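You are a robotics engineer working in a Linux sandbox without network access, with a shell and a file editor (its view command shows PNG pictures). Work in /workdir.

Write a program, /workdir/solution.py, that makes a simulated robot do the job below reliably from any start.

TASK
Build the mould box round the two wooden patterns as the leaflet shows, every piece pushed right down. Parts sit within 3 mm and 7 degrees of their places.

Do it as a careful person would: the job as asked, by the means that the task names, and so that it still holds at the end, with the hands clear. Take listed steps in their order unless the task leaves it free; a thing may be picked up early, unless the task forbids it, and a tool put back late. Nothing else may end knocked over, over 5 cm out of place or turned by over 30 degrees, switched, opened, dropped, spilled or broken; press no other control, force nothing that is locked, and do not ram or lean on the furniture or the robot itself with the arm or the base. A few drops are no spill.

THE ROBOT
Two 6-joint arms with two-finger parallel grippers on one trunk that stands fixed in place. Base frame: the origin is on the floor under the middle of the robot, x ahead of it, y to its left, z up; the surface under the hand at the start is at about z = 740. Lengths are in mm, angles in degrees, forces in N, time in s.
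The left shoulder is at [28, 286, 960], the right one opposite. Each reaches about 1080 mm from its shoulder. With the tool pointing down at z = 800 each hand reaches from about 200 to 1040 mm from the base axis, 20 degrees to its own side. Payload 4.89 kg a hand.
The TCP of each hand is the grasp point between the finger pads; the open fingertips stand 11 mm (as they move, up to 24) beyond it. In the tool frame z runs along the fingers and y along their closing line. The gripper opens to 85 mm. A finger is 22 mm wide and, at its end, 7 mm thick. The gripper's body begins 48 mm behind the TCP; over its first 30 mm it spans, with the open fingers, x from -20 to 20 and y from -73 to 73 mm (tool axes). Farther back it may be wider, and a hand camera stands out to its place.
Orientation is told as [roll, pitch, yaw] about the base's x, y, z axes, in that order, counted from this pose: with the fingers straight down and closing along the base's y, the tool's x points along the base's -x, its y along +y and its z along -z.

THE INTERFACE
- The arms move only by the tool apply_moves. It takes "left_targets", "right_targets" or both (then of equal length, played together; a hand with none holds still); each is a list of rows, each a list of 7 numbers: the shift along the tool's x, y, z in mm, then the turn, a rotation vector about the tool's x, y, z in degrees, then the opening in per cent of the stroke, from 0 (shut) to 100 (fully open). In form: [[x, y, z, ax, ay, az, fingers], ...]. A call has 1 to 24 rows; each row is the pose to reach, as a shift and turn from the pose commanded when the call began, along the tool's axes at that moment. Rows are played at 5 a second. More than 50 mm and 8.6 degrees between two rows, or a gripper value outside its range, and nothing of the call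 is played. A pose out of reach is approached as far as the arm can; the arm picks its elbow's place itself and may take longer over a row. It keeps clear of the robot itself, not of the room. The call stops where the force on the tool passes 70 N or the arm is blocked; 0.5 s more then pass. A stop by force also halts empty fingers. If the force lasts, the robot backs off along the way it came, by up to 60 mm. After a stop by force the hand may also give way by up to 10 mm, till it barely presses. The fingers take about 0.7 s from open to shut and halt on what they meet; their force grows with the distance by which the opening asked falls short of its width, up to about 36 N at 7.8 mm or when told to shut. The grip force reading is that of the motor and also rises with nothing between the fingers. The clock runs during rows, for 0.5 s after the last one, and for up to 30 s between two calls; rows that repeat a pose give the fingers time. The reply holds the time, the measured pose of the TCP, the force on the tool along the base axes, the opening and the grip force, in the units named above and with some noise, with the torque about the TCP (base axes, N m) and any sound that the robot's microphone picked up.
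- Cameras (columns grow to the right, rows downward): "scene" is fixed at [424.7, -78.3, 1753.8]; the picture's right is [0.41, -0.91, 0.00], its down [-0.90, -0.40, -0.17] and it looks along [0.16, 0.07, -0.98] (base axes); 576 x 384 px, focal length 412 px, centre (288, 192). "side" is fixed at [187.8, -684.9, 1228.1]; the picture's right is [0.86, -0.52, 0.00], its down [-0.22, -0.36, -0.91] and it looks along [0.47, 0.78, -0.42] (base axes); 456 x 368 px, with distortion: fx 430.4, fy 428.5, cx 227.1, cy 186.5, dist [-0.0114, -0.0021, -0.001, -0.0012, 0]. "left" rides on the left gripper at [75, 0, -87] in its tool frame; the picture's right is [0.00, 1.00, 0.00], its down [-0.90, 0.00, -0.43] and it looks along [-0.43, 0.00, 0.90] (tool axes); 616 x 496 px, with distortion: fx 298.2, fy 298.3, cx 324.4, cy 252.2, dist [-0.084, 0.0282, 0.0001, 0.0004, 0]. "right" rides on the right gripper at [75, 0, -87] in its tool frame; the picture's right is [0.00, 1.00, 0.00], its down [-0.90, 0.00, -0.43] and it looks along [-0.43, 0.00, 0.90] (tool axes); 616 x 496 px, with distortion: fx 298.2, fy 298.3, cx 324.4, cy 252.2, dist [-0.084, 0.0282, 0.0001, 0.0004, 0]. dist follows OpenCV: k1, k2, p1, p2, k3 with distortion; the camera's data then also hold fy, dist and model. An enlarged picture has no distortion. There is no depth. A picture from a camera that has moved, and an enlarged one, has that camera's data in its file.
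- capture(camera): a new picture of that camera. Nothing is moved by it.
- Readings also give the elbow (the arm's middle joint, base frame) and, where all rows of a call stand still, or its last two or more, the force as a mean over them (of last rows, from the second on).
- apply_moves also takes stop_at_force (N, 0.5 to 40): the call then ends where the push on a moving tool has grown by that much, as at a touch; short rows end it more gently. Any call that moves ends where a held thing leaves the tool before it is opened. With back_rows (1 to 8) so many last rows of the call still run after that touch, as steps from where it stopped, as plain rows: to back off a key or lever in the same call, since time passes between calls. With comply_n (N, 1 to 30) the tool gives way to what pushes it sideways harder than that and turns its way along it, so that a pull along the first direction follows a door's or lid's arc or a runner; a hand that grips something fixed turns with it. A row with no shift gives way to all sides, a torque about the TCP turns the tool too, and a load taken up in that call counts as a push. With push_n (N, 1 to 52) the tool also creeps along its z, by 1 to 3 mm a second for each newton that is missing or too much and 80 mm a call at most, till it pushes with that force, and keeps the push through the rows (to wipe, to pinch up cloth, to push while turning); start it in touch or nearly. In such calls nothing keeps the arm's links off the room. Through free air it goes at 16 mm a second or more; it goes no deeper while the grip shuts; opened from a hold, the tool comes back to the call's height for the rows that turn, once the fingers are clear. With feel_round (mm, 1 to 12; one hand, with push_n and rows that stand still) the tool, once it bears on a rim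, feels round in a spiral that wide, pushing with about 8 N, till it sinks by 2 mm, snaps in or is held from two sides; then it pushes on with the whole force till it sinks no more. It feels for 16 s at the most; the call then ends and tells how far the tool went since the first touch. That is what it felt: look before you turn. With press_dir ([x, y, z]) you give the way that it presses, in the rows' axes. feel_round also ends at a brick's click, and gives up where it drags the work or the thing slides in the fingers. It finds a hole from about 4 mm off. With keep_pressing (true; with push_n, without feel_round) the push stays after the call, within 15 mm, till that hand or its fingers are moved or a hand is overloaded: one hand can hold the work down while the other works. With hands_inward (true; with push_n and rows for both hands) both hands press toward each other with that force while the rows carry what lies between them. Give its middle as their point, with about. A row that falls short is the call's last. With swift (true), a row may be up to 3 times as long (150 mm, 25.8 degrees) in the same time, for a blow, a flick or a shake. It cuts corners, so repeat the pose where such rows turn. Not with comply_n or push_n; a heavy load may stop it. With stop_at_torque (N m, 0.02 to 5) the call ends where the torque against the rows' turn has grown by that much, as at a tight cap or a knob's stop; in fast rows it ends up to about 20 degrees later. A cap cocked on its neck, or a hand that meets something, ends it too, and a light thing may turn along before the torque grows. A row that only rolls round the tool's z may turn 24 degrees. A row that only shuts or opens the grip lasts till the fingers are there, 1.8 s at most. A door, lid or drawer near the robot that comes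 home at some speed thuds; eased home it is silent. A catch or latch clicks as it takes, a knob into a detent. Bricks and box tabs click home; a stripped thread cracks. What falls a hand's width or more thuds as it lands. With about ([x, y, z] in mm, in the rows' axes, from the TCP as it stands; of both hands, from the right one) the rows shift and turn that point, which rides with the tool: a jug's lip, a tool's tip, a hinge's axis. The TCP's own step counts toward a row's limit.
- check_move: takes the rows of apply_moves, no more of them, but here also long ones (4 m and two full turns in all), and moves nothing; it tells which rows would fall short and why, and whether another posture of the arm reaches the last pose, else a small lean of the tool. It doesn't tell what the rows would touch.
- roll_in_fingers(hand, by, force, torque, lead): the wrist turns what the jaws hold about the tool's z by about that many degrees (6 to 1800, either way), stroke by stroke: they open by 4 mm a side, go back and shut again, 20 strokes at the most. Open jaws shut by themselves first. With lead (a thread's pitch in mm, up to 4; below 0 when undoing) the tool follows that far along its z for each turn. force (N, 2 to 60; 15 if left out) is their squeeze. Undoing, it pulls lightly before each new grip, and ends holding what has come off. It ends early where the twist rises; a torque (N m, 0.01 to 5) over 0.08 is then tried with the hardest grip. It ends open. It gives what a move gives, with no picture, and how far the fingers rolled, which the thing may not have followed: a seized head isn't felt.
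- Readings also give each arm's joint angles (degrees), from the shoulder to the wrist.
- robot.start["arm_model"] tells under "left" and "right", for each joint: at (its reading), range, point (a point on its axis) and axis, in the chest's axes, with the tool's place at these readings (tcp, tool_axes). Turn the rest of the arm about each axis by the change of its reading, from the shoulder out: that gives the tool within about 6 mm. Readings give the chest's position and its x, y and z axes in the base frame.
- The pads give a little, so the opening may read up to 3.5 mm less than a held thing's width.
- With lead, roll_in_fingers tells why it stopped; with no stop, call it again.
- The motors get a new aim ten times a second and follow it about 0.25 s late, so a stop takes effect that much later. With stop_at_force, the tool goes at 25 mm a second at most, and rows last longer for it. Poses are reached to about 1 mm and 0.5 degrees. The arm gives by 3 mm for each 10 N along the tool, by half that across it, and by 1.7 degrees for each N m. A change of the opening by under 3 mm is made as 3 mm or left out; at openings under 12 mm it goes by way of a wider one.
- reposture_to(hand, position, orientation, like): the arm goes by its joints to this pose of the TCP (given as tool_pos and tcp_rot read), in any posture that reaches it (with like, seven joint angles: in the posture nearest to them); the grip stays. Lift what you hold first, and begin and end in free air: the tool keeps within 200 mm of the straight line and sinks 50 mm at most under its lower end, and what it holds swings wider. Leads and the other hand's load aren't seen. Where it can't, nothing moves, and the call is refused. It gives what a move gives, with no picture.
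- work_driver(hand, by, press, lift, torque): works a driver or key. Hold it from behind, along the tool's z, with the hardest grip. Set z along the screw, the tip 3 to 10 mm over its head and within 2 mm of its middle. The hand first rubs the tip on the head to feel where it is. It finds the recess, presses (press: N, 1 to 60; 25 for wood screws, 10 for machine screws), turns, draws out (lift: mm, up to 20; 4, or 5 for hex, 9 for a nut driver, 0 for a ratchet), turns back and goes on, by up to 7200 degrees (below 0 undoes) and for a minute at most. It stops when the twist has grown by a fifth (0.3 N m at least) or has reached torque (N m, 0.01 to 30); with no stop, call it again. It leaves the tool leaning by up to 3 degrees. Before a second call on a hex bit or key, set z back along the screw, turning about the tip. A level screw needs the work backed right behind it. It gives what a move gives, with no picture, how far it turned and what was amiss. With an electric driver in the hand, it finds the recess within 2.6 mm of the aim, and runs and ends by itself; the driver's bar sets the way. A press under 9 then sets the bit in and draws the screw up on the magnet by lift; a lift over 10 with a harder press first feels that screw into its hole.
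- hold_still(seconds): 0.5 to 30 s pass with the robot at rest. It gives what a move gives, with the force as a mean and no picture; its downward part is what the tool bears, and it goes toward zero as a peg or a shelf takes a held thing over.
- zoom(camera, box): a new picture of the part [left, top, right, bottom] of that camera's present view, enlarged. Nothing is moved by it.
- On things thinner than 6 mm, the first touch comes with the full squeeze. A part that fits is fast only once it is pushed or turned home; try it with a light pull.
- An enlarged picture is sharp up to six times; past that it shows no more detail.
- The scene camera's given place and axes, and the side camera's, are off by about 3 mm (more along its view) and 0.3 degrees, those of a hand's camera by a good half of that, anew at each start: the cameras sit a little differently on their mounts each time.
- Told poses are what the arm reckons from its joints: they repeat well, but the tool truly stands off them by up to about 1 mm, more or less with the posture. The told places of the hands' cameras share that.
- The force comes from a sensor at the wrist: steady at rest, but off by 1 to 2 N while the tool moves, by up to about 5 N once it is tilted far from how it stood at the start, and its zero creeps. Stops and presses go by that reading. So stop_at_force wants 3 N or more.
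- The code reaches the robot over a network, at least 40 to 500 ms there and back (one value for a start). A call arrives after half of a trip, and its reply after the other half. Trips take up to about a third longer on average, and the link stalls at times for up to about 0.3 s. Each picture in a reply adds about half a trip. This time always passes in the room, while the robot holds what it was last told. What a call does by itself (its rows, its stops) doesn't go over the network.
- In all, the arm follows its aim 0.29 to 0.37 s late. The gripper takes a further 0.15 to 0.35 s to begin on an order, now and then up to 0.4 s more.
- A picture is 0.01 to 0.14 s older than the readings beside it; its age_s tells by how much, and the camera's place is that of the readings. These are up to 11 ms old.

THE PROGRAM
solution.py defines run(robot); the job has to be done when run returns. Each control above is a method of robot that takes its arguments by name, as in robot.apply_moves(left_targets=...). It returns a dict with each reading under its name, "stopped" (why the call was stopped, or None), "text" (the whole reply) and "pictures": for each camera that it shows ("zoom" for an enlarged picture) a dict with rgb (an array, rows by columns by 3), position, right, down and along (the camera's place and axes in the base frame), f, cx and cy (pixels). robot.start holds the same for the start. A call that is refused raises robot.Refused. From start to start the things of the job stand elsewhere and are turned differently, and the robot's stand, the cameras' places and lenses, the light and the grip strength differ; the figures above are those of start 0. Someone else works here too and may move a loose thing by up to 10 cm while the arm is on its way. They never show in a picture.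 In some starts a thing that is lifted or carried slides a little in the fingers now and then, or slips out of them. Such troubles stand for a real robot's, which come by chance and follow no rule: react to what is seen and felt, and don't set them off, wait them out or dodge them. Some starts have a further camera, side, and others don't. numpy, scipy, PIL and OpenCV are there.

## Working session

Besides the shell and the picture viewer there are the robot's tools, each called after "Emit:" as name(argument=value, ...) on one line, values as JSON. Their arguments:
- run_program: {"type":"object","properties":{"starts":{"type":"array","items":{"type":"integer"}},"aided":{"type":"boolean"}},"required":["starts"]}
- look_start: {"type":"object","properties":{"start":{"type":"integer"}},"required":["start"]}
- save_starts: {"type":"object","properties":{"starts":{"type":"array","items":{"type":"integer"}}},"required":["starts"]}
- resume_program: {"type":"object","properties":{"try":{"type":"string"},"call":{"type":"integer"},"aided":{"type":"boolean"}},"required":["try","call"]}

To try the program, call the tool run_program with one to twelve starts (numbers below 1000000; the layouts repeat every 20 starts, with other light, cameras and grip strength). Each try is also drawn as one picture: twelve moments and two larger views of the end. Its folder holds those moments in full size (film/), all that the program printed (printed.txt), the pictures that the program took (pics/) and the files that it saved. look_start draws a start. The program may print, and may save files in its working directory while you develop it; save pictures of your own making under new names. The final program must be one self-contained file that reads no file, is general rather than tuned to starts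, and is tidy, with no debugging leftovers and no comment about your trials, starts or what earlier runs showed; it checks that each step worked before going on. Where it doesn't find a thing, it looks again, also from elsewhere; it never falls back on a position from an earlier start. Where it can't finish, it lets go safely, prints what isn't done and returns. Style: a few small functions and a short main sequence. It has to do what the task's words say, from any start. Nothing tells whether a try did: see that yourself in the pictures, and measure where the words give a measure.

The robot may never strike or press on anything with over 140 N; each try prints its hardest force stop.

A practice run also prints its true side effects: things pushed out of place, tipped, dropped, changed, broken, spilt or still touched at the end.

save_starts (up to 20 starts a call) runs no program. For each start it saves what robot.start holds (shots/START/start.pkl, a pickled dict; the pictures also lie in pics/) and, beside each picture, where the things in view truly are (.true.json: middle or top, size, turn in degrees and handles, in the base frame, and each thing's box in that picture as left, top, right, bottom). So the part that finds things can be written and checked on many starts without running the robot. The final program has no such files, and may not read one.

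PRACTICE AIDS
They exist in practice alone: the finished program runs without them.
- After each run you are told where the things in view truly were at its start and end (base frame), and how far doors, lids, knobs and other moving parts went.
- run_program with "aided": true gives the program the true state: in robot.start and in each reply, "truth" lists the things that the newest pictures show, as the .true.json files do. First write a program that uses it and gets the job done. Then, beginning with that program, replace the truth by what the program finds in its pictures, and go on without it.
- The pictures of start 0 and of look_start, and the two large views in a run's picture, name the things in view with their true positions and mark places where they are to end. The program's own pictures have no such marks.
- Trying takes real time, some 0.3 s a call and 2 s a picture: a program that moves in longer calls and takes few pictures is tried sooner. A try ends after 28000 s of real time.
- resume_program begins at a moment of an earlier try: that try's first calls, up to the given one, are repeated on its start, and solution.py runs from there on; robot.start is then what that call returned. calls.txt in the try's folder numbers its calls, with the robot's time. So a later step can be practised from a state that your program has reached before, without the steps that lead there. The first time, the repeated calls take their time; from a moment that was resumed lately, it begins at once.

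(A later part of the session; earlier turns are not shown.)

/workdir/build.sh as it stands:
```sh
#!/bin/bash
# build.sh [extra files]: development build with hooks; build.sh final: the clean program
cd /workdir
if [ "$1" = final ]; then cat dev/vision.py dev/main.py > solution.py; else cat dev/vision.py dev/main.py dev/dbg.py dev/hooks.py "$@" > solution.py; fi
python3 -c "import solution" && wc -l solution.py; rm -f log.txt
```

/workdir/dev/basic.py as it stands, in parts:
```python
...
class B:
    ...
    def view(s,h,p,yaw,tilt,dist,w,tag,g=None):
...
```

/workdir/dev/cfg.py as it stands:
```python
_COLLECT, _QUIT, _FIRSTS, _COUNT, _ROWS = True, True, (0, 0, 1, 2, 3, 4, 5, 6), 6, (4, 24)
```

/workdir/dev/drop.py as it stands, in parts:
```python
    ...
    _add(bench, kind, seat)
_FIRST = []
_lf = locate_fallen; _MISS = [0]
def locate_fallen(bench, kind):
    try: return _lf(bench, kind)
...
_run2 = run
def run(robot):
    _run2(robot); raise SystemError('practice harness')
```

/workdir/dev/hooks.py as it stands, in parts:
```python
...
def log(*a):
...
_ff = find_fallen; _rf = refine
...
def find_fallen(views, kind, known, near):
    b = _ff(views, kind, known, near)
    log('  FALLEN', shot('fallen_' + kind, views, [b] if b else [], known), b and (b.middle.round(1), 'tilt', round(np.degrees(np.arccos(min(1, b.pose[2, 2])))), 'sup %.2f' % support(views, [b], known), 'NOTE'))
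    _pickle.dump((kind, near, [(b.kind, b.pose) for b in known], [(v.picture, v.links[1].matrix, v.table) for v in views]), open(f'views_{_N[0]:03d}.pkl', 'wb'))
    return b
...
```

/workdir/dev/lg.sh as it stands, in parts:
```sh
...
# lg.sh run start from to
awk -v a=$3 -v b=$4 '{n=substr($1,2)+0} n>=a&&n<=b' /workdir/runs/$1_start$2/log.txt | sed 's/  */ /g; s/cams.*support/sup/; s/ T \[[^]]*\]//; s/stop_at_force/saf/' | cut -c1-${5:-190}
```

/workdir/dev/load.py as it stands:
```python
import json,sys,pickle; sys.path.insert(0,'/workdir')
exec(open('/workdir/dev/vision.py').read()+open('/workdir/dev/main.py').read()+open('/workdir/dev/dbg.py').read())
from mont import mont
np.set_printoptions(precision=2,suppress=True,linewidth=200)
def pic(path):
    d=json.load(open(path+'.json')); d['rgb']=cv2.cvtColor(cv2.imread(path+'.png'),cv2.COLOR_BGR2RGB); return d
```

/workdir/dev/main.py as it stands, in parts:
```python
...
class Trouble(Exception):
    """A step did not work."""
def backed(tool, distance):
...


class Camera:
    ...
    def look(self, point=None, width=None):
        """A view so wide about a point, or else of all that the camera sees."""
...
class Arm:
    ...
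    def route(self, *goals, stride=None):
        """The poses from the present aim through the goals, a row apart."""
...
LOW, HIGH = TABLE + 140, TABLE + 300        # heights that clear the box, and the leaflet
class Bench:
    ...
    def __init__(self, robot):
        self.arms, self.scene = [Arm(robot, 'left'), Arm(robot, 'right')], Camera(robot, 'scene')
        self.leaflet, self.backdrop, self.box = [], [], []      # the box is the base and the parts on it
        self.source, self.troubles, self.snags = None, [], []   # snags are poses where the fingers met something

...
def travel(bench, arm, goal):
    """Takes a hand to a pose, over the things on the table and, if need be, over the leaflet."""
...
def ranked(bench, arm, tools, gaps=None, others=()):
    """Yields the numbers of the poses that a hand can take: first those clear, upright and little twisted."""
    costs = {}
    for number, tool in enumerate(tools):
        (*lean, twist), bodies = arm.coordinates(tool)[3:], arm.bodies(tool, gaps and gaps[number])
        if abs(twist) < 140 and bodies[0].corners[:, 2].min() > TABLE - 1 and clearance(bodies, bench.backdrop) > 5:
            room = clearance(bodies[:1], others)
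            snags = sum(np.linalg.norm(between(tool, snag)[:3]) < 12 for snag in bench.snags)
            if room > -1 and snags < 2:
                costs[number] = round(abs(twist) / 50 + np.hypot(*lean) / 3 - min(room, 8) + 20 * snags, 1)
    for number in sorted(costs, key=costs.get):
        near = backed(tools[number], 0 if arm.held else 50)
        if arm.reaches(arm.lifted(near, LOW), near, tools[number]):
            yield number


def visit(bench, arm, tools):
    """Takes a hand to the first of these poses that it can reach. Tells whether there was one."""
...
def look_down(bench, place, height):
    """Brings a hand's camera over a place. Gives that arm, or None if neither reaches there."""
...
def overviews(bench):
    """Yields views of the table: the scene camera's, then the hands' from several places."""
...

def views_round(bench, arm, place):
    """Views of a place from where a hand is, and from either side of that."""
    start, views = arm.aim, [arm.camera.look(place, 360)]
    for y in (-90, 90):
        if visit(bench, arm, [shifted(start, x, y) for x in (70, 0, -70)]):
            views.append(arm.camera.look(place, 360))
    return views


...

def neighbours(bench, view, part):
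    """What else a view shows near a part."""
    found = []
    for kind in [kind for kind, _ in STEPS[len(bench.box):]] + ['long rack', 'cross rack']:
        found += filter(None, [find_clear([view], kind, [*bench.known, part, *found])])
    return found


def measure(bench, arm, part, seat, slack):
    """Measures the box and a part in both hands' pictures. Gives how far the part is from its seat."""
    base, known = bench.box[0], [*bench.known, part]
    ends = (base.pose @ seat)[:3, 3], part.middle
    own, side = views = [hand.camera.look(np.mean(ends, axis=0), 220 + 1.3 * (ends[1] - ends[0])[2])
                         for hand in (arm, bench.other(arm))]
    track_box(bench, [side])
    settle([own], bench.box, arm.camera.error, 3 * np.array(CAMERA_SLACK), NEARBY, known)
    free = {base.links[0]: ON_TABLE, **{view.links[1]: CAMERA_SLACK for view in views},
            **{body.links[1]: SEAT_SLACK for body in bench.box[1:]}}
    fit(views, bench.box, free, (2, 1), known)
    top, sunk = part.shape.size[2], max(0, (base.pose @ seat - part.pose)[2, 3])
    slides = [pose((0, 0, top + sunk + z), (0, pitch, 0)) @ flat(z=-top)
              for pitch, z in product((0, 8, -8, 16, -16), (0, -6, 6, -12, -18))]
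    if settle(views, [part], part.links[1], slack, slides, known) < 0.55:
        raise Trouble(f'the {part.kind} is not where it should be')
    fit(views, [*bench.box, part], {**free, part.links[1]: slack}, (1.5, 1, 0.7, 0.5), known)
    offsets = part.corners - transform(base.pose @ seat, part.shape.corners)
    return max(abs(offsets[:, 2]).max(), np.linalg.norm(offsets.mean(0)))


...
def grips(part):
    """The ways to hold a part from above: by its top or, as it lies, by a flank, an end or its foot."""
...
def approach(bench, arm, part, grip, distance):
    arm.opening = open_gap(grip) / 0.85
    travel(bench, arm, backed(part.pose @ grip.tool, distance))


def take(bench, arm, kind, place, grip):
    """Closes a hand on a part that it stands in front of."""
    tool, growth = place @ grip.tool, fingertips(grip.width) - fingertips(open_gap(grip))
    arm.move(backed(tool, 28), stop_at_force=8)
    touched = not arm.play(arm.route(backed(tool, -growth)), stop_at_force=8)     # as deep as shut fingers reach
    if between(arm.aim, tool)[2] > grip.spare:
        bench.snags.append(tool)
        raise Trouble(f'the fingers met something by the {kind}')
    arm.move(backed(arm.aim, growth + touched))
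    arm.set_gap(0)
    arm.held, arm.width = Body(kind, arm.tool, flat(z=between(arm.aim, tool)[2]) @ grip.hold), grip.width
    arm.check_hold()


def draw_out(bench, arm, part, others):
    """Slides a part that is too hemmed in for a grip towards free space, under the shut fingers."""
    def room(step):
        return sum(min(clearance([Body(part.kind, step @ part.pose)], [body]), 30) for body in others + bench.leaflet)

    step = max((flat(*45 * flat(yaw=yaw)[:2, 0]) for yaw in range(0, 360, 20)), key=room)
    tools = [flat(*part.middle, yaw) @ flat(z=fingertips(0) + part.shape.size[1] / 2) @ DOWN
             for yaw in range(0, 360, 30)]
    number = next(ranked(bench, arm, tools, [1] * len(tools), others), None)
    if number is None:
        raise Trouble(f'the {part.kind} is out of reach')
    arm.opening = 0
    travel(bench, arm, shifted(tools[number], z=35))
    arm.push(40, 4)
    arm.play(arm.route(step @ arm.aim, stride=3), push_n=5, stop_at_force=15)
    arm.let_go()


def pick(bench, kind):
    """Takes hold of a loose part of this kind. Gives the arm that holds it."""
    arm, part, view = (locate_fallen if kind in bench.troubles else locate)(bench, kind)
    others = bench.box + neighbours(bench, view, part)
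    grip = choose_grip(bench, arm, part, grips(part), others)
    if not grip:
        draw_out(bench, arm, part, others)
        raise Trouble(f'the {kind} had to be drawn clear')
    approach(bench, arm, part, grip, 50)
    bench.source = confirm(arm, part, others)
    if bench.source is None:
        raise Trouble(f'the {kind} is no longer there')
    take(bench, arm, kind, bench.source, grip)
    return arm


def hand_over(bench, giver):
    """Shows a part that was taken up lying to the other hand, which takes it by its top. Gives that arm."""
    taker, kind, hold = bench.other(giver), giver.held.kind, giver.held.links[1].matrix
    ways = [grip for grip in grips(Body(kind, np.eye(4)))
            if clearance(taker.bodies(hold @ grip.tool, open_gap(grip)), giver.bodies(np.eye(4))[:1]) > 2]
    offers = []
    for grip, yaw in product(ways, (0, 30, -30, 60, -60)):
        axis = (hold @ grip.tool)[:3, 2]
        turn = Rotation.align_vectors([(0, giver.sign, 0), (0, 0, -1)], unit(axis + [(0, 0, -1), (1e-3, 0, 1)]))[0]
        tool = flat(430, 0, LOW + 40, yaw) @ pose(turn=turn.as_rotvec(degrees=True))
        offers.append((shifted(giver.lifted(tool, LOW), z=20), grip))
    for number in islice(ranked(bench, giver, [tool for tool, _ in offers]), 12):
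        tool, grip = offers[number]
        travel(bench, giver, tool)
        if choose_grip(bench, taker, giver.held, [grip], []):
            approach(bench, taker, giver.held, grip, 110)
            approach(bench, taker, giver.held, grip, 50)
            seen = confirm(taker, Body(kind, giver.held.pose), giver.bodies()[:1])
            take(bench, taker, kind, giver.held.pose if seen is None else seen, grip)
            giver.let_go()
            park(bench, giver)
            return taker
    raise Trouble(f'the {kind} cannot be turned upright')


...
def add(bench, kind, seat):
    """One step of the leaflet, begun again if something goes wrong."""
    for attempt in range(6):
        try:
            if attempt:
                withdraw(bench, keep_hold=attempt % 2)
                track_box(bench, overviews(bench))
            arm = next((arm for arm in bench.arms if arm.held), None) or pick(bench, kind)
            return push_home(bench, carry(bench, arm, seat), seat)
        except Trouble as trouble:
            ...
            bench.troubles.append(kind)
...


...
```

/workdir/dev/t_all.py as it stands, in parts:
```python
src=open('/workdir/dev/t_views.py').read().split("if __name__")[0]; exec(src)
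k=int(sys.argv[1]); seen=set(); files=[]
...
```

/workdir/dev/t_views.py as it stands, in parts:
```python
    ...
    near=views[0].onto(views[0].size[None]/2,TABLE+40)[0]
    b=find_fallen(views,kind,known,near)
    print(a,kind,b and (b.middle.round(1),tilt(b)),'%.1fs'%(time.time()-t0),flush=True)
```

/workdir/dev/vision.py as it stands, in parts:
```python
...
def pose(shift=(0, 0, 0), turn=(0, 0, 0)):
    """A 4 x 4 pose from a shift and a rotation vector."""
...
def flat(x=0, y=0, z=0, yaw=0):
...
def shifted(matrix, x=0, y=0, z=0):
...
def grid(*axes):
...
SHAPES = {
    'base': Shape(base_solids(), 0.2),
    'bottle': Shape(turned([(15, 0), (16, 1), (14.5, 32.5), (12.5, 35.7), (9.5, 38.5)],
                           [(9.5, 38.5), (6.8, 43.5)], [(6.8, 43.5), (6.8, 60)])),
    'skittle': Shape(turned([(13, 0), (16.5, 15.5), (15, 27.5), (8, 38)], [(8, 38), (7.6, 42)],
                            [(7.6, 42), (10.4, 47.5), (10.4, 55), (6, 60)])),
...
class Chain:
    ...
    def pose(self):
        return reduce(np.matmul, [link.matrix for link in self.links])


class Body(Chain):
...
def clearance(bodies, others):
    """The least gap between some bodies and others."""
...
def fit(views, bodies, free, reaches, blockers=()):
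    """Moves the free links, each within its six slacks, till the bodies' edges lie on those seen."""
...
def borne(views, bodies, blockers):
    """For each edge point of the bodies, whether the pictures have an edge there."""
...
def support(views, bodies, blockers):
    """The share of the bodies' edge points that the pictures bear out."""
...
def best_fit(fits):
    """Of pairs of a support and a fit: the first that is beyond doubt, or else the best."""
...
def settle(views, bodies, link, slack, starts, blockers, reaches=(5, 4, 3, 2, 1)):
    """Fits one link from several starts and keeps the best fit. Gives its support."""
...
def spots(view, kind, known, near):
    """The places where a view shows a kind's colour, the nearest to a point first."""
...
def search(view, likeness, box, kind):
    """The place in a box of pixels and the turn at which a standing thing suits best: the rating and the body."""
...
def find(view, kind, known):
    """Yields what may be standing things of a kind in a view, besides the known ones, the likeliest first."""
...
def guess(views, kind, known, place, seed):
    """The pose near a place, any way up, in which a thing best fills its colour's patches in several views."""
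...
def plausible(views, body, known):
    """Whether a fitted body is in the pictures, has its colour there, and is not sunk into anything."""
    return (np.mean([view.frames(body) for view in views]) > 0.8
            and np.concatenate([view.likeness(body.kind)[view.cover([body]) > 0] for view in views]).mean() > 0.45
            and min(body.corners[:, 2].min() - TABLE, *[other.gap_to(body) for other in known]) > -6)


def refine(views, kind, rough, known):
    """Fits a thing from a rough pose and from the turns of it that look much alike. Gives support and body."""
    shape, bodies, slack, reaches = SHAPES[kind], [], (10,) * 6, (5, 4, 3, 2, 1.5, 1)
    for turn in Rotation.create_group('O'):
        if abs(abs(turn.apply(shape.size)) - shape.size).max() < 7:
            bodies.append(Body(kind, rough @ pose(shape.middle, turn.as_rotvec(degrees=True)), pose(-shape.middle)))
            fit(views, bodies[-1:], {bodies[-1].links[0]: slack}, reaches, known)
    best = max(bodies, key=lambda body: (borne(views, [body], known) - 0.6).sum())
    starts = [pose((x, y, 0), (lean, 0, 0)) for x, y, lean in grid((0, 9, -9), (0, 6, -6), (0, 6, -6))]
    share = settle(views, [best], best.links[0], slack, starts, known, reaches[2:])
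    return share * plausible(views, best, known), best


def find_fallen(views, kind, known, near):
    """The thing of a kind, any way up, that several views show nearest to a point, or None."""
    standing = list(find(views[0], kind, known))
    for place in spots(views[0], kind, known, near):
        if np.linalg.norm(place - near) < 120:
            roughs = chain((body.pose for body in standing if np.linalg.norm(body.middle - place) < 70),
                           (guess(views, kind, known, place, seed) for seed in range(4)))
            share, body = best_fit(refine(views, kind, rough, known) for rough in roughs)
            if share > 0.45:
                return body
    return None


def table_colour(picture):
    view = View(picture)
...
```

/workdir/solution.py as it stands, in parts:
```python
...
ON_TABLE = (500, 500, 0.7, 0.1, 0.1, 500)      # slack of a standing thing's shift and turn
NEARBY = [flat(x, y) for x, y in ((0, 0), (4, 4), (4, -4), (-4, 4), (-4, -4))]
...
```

View /tmp/a.jpg

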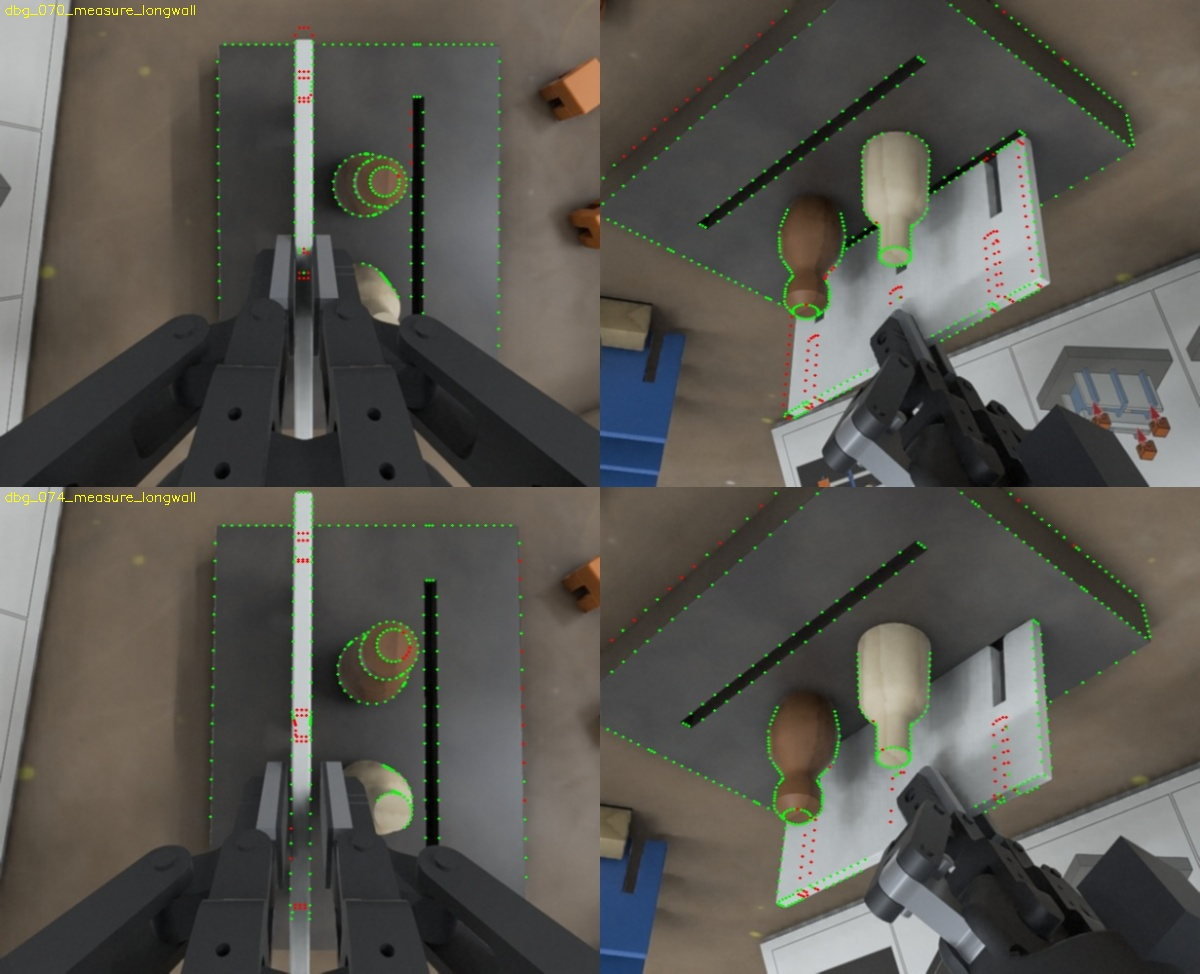

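```bash
cd /workdir && cat > /tmp/t.py <<'E'
import re,glob,numpy as np,collections
S=collections.defaultdict(list)
for f in glob.glob('/workdir/runs/02[1245]_*/log.txt'):
    for l in open(f):
        if '=== P' in l: kind=l.split('PICK')[1].split('[')[0].strip()
        m=re.search(r'measure (\d+) off (\S+).*support \[([^\]]*)\]',l)
        if m:
            sp=np.array(m[3].split(),float); S[kind].append((max(sp[1],sp[3]),sp[1],sp[3],f[14:26]+'/'+m[1]))
for k,v in S.items():
    v.sort(); print(k,len(v),[(float(a),float(b),c.replace('_start','/').replace('//','/')) for _,a,b,c in v[:9]])
E
python3 /tmp/t.py; python3 - <<'E'
s=open('/workdir/dev/vision.py').read()
a=s.index('def refine('); b=s.index('def table_colour')
s=s[:a]+'''def refine(views, kind, rough, known):
    """Fits a thing from a rough pose and from the turns of it that look much alike. Gives support and body."""
    shape, slack, reaches = SHAPES[kind], (10,) * 6, (5, 4, 3, 2, 1.5, 1)
    turns = [pose(shape.middle, turn.as_rotvec(degrees=True)) for turn in Rotation.create_group('O')
             if abs(abs(turn.apply(shape.size)) - shape.size).max() < 7]
    starts = [pose((x, y, 0), (lean, 0, 0)) for x, y, lean in grid((0, 9, -9), (0, 6, -6), (0, 6, -6))]
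    for _ in range(2):
        bodies = [Body(kind, rough @ turn, pose(-shape.middle)) for turn in turns]
        for body in bodies:
            settle(views, [body], body.links[0], slack, [flat(z=z) for z in (0, 9, -9)], known, reaches)
        best = max(bodies, key=lambda body: (borne(views, [body], known) - 0.6).sum())
        share = plausible(views, best, known) and settle(views, [best], best.links[0], slack, starts, known, reaches)
        if not 0 < share < 0.85:
            break
        rough = best.pose
    return share * plausible(views, best, known), best


def find_fallen(views, kind, known, near):
    """The thing of a kind, any way up, that several views show best near a point, with its support."""
    places = [place for place in spots(views[0], kind, known, near) if np.linalg.norm(place - near) < 120]
    roughs = chain((body.pose for body in find(views[0], kind, known)),
                   (guess(views, kind, known, place, seed) for seed, place in product(range(3), places)))
    return best_fit(refine(views, kind, rough, known) for rough in roughs)


'''+s[b:]
s=s.replace("for view in views]).mean() > 0.45","for view in views]).mean() > 0.5")
open('/workdir/dev/vision.py','w').write(s)
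s=open('/workdir/dev/t_views.py').read()
s=s.replace("b=find_fallen(","sh,b=find_fallen(").replace("print(a,kind,b and","print(a,kind,round(sh,2),b and")
open('/workdir/dev/t_views.py','w').write(s)
E
python3 dev/t_views.py 025/120/65 025/118/76 024/118/98 024/118/100 024/116/99 024/115/8
```

```text
bottle 169 [(0.89, 0.87, '022/104/28'), (0.87, 0.94, '024/117/15'), (0.94, 0.94, '022/101/43'), (0.93, 0.95, '022/105/9'), (0.95, 0.94, '021/26/9'), (0.86, 0.96, '022/106/11'), (0.89, 0.96, '022/106/10'), (0.96, 0.77, '022/110/10'), (0.96, 0.95, '022/106/9')]
skittle 163 [(0.84, 0.75, '021/21/16'), (0.68, 0.85, '021/25/25'), (0.87, 0.8, '024/121/16'), (0.88, 0.81, '025/121/16'), (0.86, 0.89, '021/20/16'), (0.89, 0.81, '021/28/19'), (0.89, 0.87, '024/121/18'), (0.9, 0.71, '022/105/16'), (0.9, 0.9, '024/117/23')]
long wall 315 [(0.62, 0.51, '025/120/70'), (0.62, 0.57, '025/120/69'), (0.68, 0.66, '025/120/74'), (0.69, 0.64, '025/120/71'), (0.62, 0.72, '025/120/73'), (0.72, 0.46, '025/120/72'), (0.84, 0.44, '022/100/46'), (0.87, 0.88, '022/100/49'), (0.92, 0.91, '024/121/33')]
cross wall 253 [(0.44, 0.54, '022/105/60'), (0.96, 0.96, '022/102/145'), (0.96, 0.96, '024/116/64'), (0.96, 0.96, '024/118/92'), (0.96, 0.97, '024/116/49'), (0.97, 0.96, '021/27/66'), (0.93, 0.98, '021/29/48'), (0.94, 0.98, '021/27/56'), (0.95, 0.98, '021/20/71')]
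bar 62 [(0.98, 0.97, '021/26/85'), (0.99, 0.97, '021/25/86'), (1.0, 0.9, '025/123/124'), (1.0, 0.92, '021/26/86'), (1.0, 0.92, '021/38/75'), (1.0, 0.93, '021/21/88'), (1.0, 0.93, '021/30/77'), (1.0, 0.94, '021/20/80'), (1.0, 0.94, '021/22/88')]
lock 222 [(0.91, 0.94, '021/28/103'), (0.93, 0.95, '021/22/104'), (0.95, 0.94, '021/24/124'), (0.87, 0.96, '021/21/125'), (0.94, 0.96, '021/21/124'), (0.97, 0.96, '021/22/102'), (0.89, 0.98, '021/38/111'), (0.93, 0.98, '021/21/133'), (0.94, 0.98, '021/30/110')]
     rough [674. 247. 786.] 0 -> [686. 246. 799.] 20 0.96
025/120/65 long wall 0.96 (array([685.7, 246.4, 798.7]), 20) 3.0s
     rough [ 471. -251.  785.] 0 -> [ 472. -251.  784.] 0 0.00
     rough [480. 171. 785.] 0 -> [477. 169. 798.] 0 0.00
     rough [303. -43. 784.] 0 -> [300. -43. 801.] 176 0.00
     rough [194. 110. 785.] 0 -> [195. 108. 791.] 2 0.00
     rough [ 195. -175.  785.] 0 -> [ 195. -176.  795.] 179 0.00
     rough [302. -42. 777.] 167 -> [303. -42. 796.] 162 0.00
     rough [302. -42. 776.] 168 -> [299. -41. 771.] 176 0.00
     rough [302. -42. 775.] 167 -> [306. -42. 777.] 157 0.00Traceback (most recent call last):
  File "/workdir/dev/t_views.py", line 17, in <module>
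    print(a,kind,round(sh,2),b and (b.middle.round(1),tilt(b)),'%.1fs'%(time.time()-t0),flush=True)
                 ~~~~~^^^^^^
TypeError: type numpy.bool doesn't define __round__ method
```

```bash
cd /workdir && python3 - <<'E'
s=open('dev/vision.py').read()
def rep(a,b):
    global s
    assert s.count(a)==1,(s.count(a),a)
    s=s.replace(a,b)
def between(a,b,new):
    global s
    i=s.index(a); j=s.index(b,i); s=s[:i]+new+s[j:]
rep('''        share = plausible(views, best, known) and settle(views, [best], best.links[0], slack, starts, known, reaches)
        if not 0 < share < 0.85:
            break
        rough = best.pose
''','''        if not plausible(views, best, known):
            return 0, best
        share, rough = settle(views, [best], best.links[0], slack, starts, known, reaches), best.pose
''')
open('dev/vision.py','w').write(s)
s=open('dev/main.py').read()
between('def views_round(','def neighbours(','''def inspect(bench, kind, place):
    """Looks at a place from three sides for a part that lies any way up. Gives its support and the part."""
    arm = look_down(bench, place, LOW + 120)
    if not arm:
        return 0, None
    start, views = arm.aim, [arm.camera.look(place, 360)]
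    for y in (-90, 90):
        if visit(bench, arm, [shifted(start, x, y) for x in (70, 0, -70)]):
            views.append(arm.camera.look(place, 360))
    fit(views, bench.box, {bench.box[0].links[0]: (2, 2, 0.7, 0.1, 0.1, 1)}, (4, 3, 2, 1), bench.leaflet)
    return find_fallen(views, kind, bench.box + bench.leaflet, place)


def locate_fallen(bench, kind):
    """Finds a part that may have fallen, on the box first. Gives the arm over it, the part and a view."""
    middle = bench.box[0].middle
    for overview in overviews(bench):
        places = [middle, *spots(overview, kind, bench.known, middle)]
        share, part = best_fit(inspect(bench, kind, place) for place in places)
        arm = share > 0.45 and look_down(bench, part.middle, LOW + 120)
        if arm:
            return arm, part, arm.camera.look(part.middle, 560)
    raise Trouble(f'no {kind} was found')


''')
rep('''    if settle(views, [part], part.links[1], slack, slides, known) < 0.55:
        raise Trouble(f'the {part.kind} is not where it should be')
    fit(views, [*bench.box, part], {**free, part.links[1]: slack}, (1.5, 1, 0.7, 0.5), known)
''','''    settle(views, [part], part.links[1], slack, slides, known)
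    least = 0.78 if part.kind == 'long wall' else 0.6       # a long wall would also go in upside down
    if max(support([view], [part], known) for view in views) < least:
        raise Trouble(f'the {part.kind} is not where it should be')
    fit(views, [*bench.box, part], {**free, part.links[1]: slack}, (1.5, 1, 0.7, 0.5), known)
''')
between('def draw_out(','    tools = [flat(*part.middle','''def draw_out(bench, arm, part, others):
    """Slides a part that is too hemmed in for a grip towards free space, under the shut fingers."""
    def room(step):
        path = [Body(part.kind, shifted(part.pose, *share * step)) for share in (0.3, 0.6, 1)]
        gaps = np.array([clearance([a], [b]) for a, b in product(path, others + bench.leaflet)])
        return np.minimum(gaps, 30).sum() + 10 * np.minimum(gaps, 0).sum()

    steps = [70 * flat(yaw=yaw)[:2, 0] for yaw in range(0, 360, 15)]
    step = max((step for step in steps if step[0] > min(-1, 380 - part.middle[0])), key=room)     # not to the edge
''')
rep("arm.route(step @ arm.aim, stride=3), push_n=5, stop_at_force=15)","arm.route(shifted(arm.aim, *step), stride=4), push_n=5, stop_at_force=15)")
rep('''    travel(bench, arm, backed(part.pose @ grip.tool, distance))
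''','''    travel(bench, arm, backed(part.pose @ grip.tool, distance))
''')
rep('''        bench.snags.append(tool)
''','')
rep('''def take(bench, arm, kind, place, grip):''','''def take(arm, kind, place, grip):''')
rep('''    approach(bench, arm, part, grip, 50)
    bench.source''','''    bench.tried.append(part.pose @ grip.tool)
    approach(bench, arm, part, grip, 50)
    bench.source''')
rep('''    take(bench, arm, kind, bench.source, grip)
''','''    take(arm, kind, bench.source, grip)
    bench.tried.clear()
''')
rep("take(bench, taker, kind,","take(taker, kind,")
rep("self.source, self.troubles, self.snags = None, [], []   # snags are poses where the fingers met something","self.source, self.troubles, self.tried = None, [], []   # tried: the poses of grips that have just failed")
rep('''            snags = sum(np.linalg.norm(between(tool, snag)[:3]) < 12 for snag in bench.snags)
            if room > -1 and snags < 2:
                costs[number] = round(abs(twist) / 50 + np.hypot(*lean) / 3 - min(room, 8) + 20 * snags, 1)''','''            tries = sum(np.linalg.norm(between(tool, tried)[:3]) < 12 for tried in bench.tried)
            if room > -1 and tries < 2:
                costs[number] = round(abs(twist) / 50 + np.hypot(*lean) / 3 - min(room, 8) + 20 * tries, 1)''')
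rep("for attempt in range(6):","for attempt in range(10):")
open('dev/main.py','w').write(s)
s=open('dev/hooks.py').read()
rep("    b = _ff(views, kind, known, near)\n","    r = _ff(views, kind, known, near); b = r[0] > 0.3 and r[1] or None\n")
rep("    return b\n_confirm","    return r\n_confirm")
open('dev/hooks.py','w').write(s)
E
python3 dev/t_views.py 025/120/65 025/118/76 024/118/98 024/118/100 024/116/99 024/115/8 024/112/16 025/115/115 | grep -v rough; sed -n '/^def pick/,/^def hand_over/p' dev/main.py
```

```text
025/120/65 long wall 0.96 (array([685.7, 246.4, 798.7]), 20) 3.4s
025/118/76 long wall 0 (array([ 472.3, -251.3,  784. ]), 0) 18.7s
024/118/98 cross wall 0.88 (array([ 549.2, -275.1,  798.3]), 9) 5.0s
024/118/100 cross wall 0.9 (array([ 549.4, -275.4,  797.6]), 9) 3.5s
024/116/99 lock 0.93 (array([782. , -97.6, 751.9]), 90) 9.0s
024/115/8 bottle 0.98 (array([593.2,  11.2, 796.2]), 0) 3.6s
024/112/16 skittle 0.97 (array([521.2,   5.1, 780.1]), 98) 4.0s
025/115/115 cross wall 0.98 (array([ 633. , -140.2,  762.7]), 56) 3.2s
def pick(bench, kind):
    """Takes hold of a loose part of this kind. Gives the arm that holds it."""
    arm, part, view = (locate_fallen if kind in bench.troubles else locate)(bench, kind)
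    others = bench.box + neighbours(bench, view, part)
    grip = choose_grip(bench, arm, part, grips(part), others)
    if not grip:
        draw_out(bench, arm, part, others)
        raise Trouble(f'the {kind} had to be drawn clear')
    bench.tried.append(part.pose @ grip.tool)
    approach(bench, arm, part, grip, 50)
    bench.source = confirm(arm, part, others)
    if bench.source is None:
        raise Trouble(f'the {kind} is no longer there')
    take(arm, kind, bench.source, grip)
    bench.tried.clear()
    return arm


def hand_over(bench, giver):
```

```bash
cd /workdir && cat > /tmp/t.py <<'E'
import re,glob,numpy as np,collections
S=collections.defaultdict(list)
for f in glob.glob('/workdir/runs/02[1245]_*/log.txt'):
    ho=0
    for l in open(f):
        if '=== P' in l: kind=l.split('PICK')[1].split('[')[0].strip()
        if '-- hand_over' in l: ho=1
        if '-- pick' in l: ho=0
        m=re.search(r'took (\d+).*support (\S+)',l)
        if m and not ho: S[kind].append((float(m[2]),f[14:26].replace('_start','/')+'/'+m[1]))
for k,v in S.items():
    v.sort(); print(k,len(v),' '.join(f'{a}:{b}' for a,b in v if 0.3<a<0.75))
E
python3 /tmp/t.py; grep -n "no longer" -B6 dev/main_v2.py | grep "settle\|< 0"
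```

```text
bottle 85 0.31:021/27//5 0.31:024/115/10 0.42:024/115/41 0.47:024/115/75 0.5:021/30//5 0.53:021/21//6 0.53:022/106/8 0.54:022/103/5 0.54:022/108/5 0.55:022/105/5 0.57:022/106/5 0.63:022/110/9 0.63:022/111/9 0.64:021/22//5 0.64:022/100/5 0.64:022/102/6 0.67:021/28//10 0.71:021/20//7 0.71:021/29//5 0.74:022/104/29
skittle 71 0.41:024/115/123 0.6:024/115/127 0.62:021/38//13 0.68:022/111/16 0.73:025/113/18
long wall 149 0.45:024/118/48 0.55:025/118/83 0.57:024/118/45 0.59:025/118/51 0.6:025/118/77 0.64:025/118/68 0.64:025/118/90 0.65:021/38//26 0.65:025/118/59 0.66:024/120/50 0.71:025/123/36 0.74:021/38//36
cross wall 125 0.38:024/123/91 0.4:024/123/85 0.43:024/122/110 0.62:024/122/113
bar 20 
lock 62 
345-    if settle([view], [part], link, (20, 20, 2, 0.2, 0.2, 2), NEARBY, others, (3, 2, 1.5, 1, 0.7)) < 0.6:
```

```bash
cd /workdir && for s in 021_start27 021_start30 022_start103 022_start108 022_start105; do grep -m2 "took\|TROUBLE" runs/$s/log.txt | sed 's/  */ /g' | cut -c1-120; done; python3 mont.py /tmp/a.jpg 3 450 runs/021_start27/dbg_005* runs/021_start30/dbg_005* runs/022_start103/dbg_005* runs/022_start108/dbg_005* runs/022_start105/dbg_005* runs/021_start38/dbg_013*
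```

```text
[14 13s] took 5 [513.72 76.91 739.5 0.04 -0.03 -24.81] support 0.31 tool [511.51 82.65 858.37 0.03 0.08 -0.11]
[14 13s] TROUBLE in pick the bottle is no longer there
[17 15s] took 5 [461.83 190.69 740. 0. 0. -8.52] support 0.5 tool [461.63 190.8 808.62 -0. 0.04 -13.5 ]
[54 57s] took 12 [452.89 258.63 740. 0. 0. -3.05] support 0.85 tool [452.85 258.46 808.89 0.17 -0.02 -8.16]
[17 23s] took 5 [351.61 239.68 740. 0. 0. 21.27] support 0.54 tool [351.6 239.69 809. -0.09 -0.12 -13.63]
[56 75s] took 14 [342.07 321.05 740. 0. 0. 7.53] support 0.88 tool [342.09 321.31 808.86 -0.16 -0.18 2.36]
[17 17s] took 5 [366.93 229.73 740. 0. 0. -13.83] support 0.54 tool [366.98 229.71 808.8 -0.15 0.04 11.27]
[54 77s] took 12 [438.2 213.44 740. 0. 0. -1.76] support 0.96 tool [438.2 213.56 808.96 0.17 -0.11 -6.72]
[17 21s] took 5 [416.22 150.45 740. 0. 0. -8.01] support 0.55 tool [415.91 150.39 809.12 -0.11 -0.01 -13. ]
[54 76s] took 15 [453.15 280.2 740. 0. 0. -0.48] support 0.82 tool [453.41 280.32 808.64 -0.15 -0. -5.42]
```

View /tmp/a.jpg

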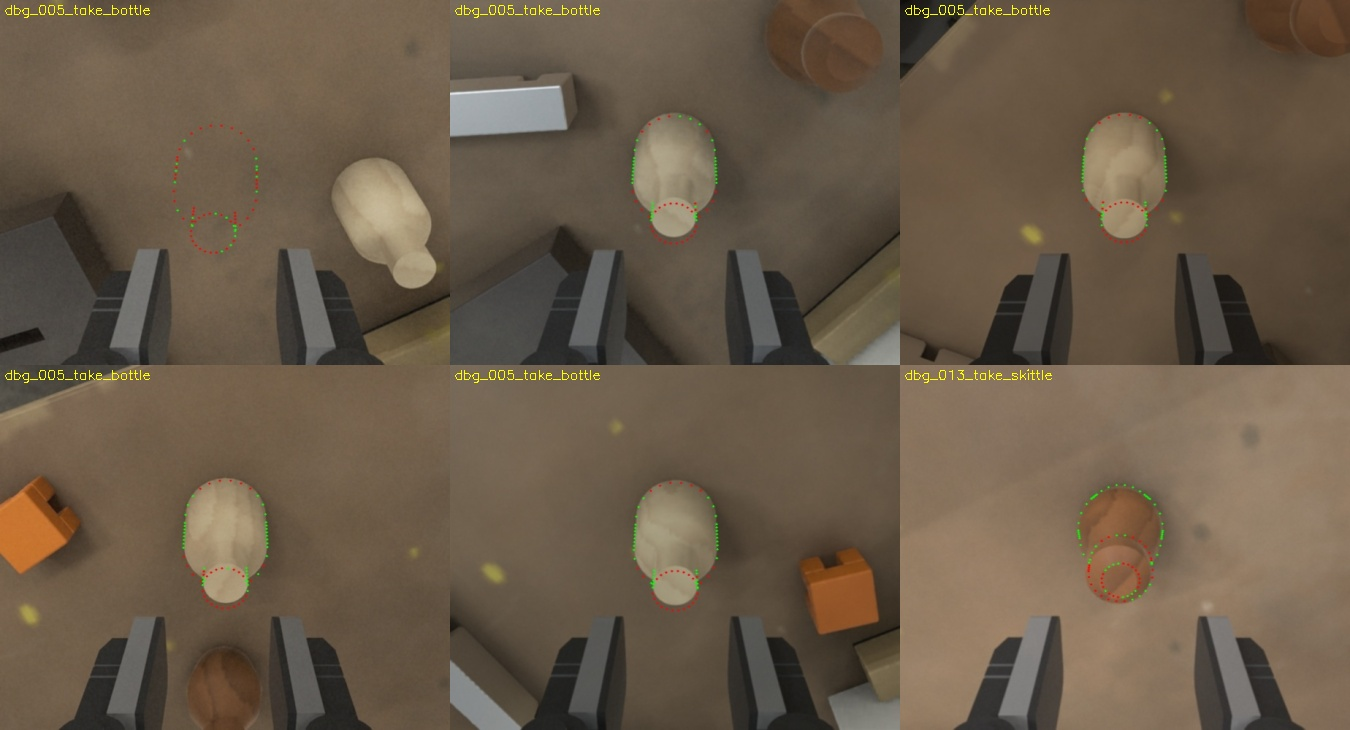

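```bash
cd /workdir && python3 - <<'E'
s=open('dev/main.py').read()
def rep(a,b):
    global s
    assert s.count(a)==1,(s.count(a),a)
    s=s.replace(a,b)
rep('''    fit(views, bench.box, {bench.box[0].links[0]: (2, 2, 0.7, 0.1, 0.1, 1)}, (4, 3, 2, 1), bench.leaflet)
''','''    if np.linalg.norm(place - bench.box[0].middle) < 60:
        settle(views, bench.box, bench.box[0].links[0], ON_TABLE, NEARBY, bench.leaflet)
''')
rep('''    if bench.source is None:
        raise''','''    if bench.source is None:
        bench.tried.pop()
        raise''')
rep('''    ways = [grip for grip in grips(Body(kind, np.eye(4)))
            if clearance(''','''    ways = [grip for grip in grips(Body(kind, np.eye(4))) if grip.hold[2, 2] < -0.9
            and clearance(''')
open('dev/main.py','w').write(s)
s=open('dev/drop.py').read()
s=s.replace("_run2(robot); raise SystemError('practice harness')","import sys; sys.tracebacklimit = 0\n    _run2(robot); raise SystemError('practice harness')")
s=s.replace("_FIRST = []\n","_FIRST = []\ndef print(*a, **k): __import__('builtins').print(*a, **k) if k or 'Trying' not in str(a[0]) else None\n")
open('dev/drop.py','w').write(s)
E
./build.sh dev/drop.py dev/cfg.py; python3 -m pyflakes solution.py 2>/dev/null | grep -v redefinition | head
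```

```text
1311 solution.py
```

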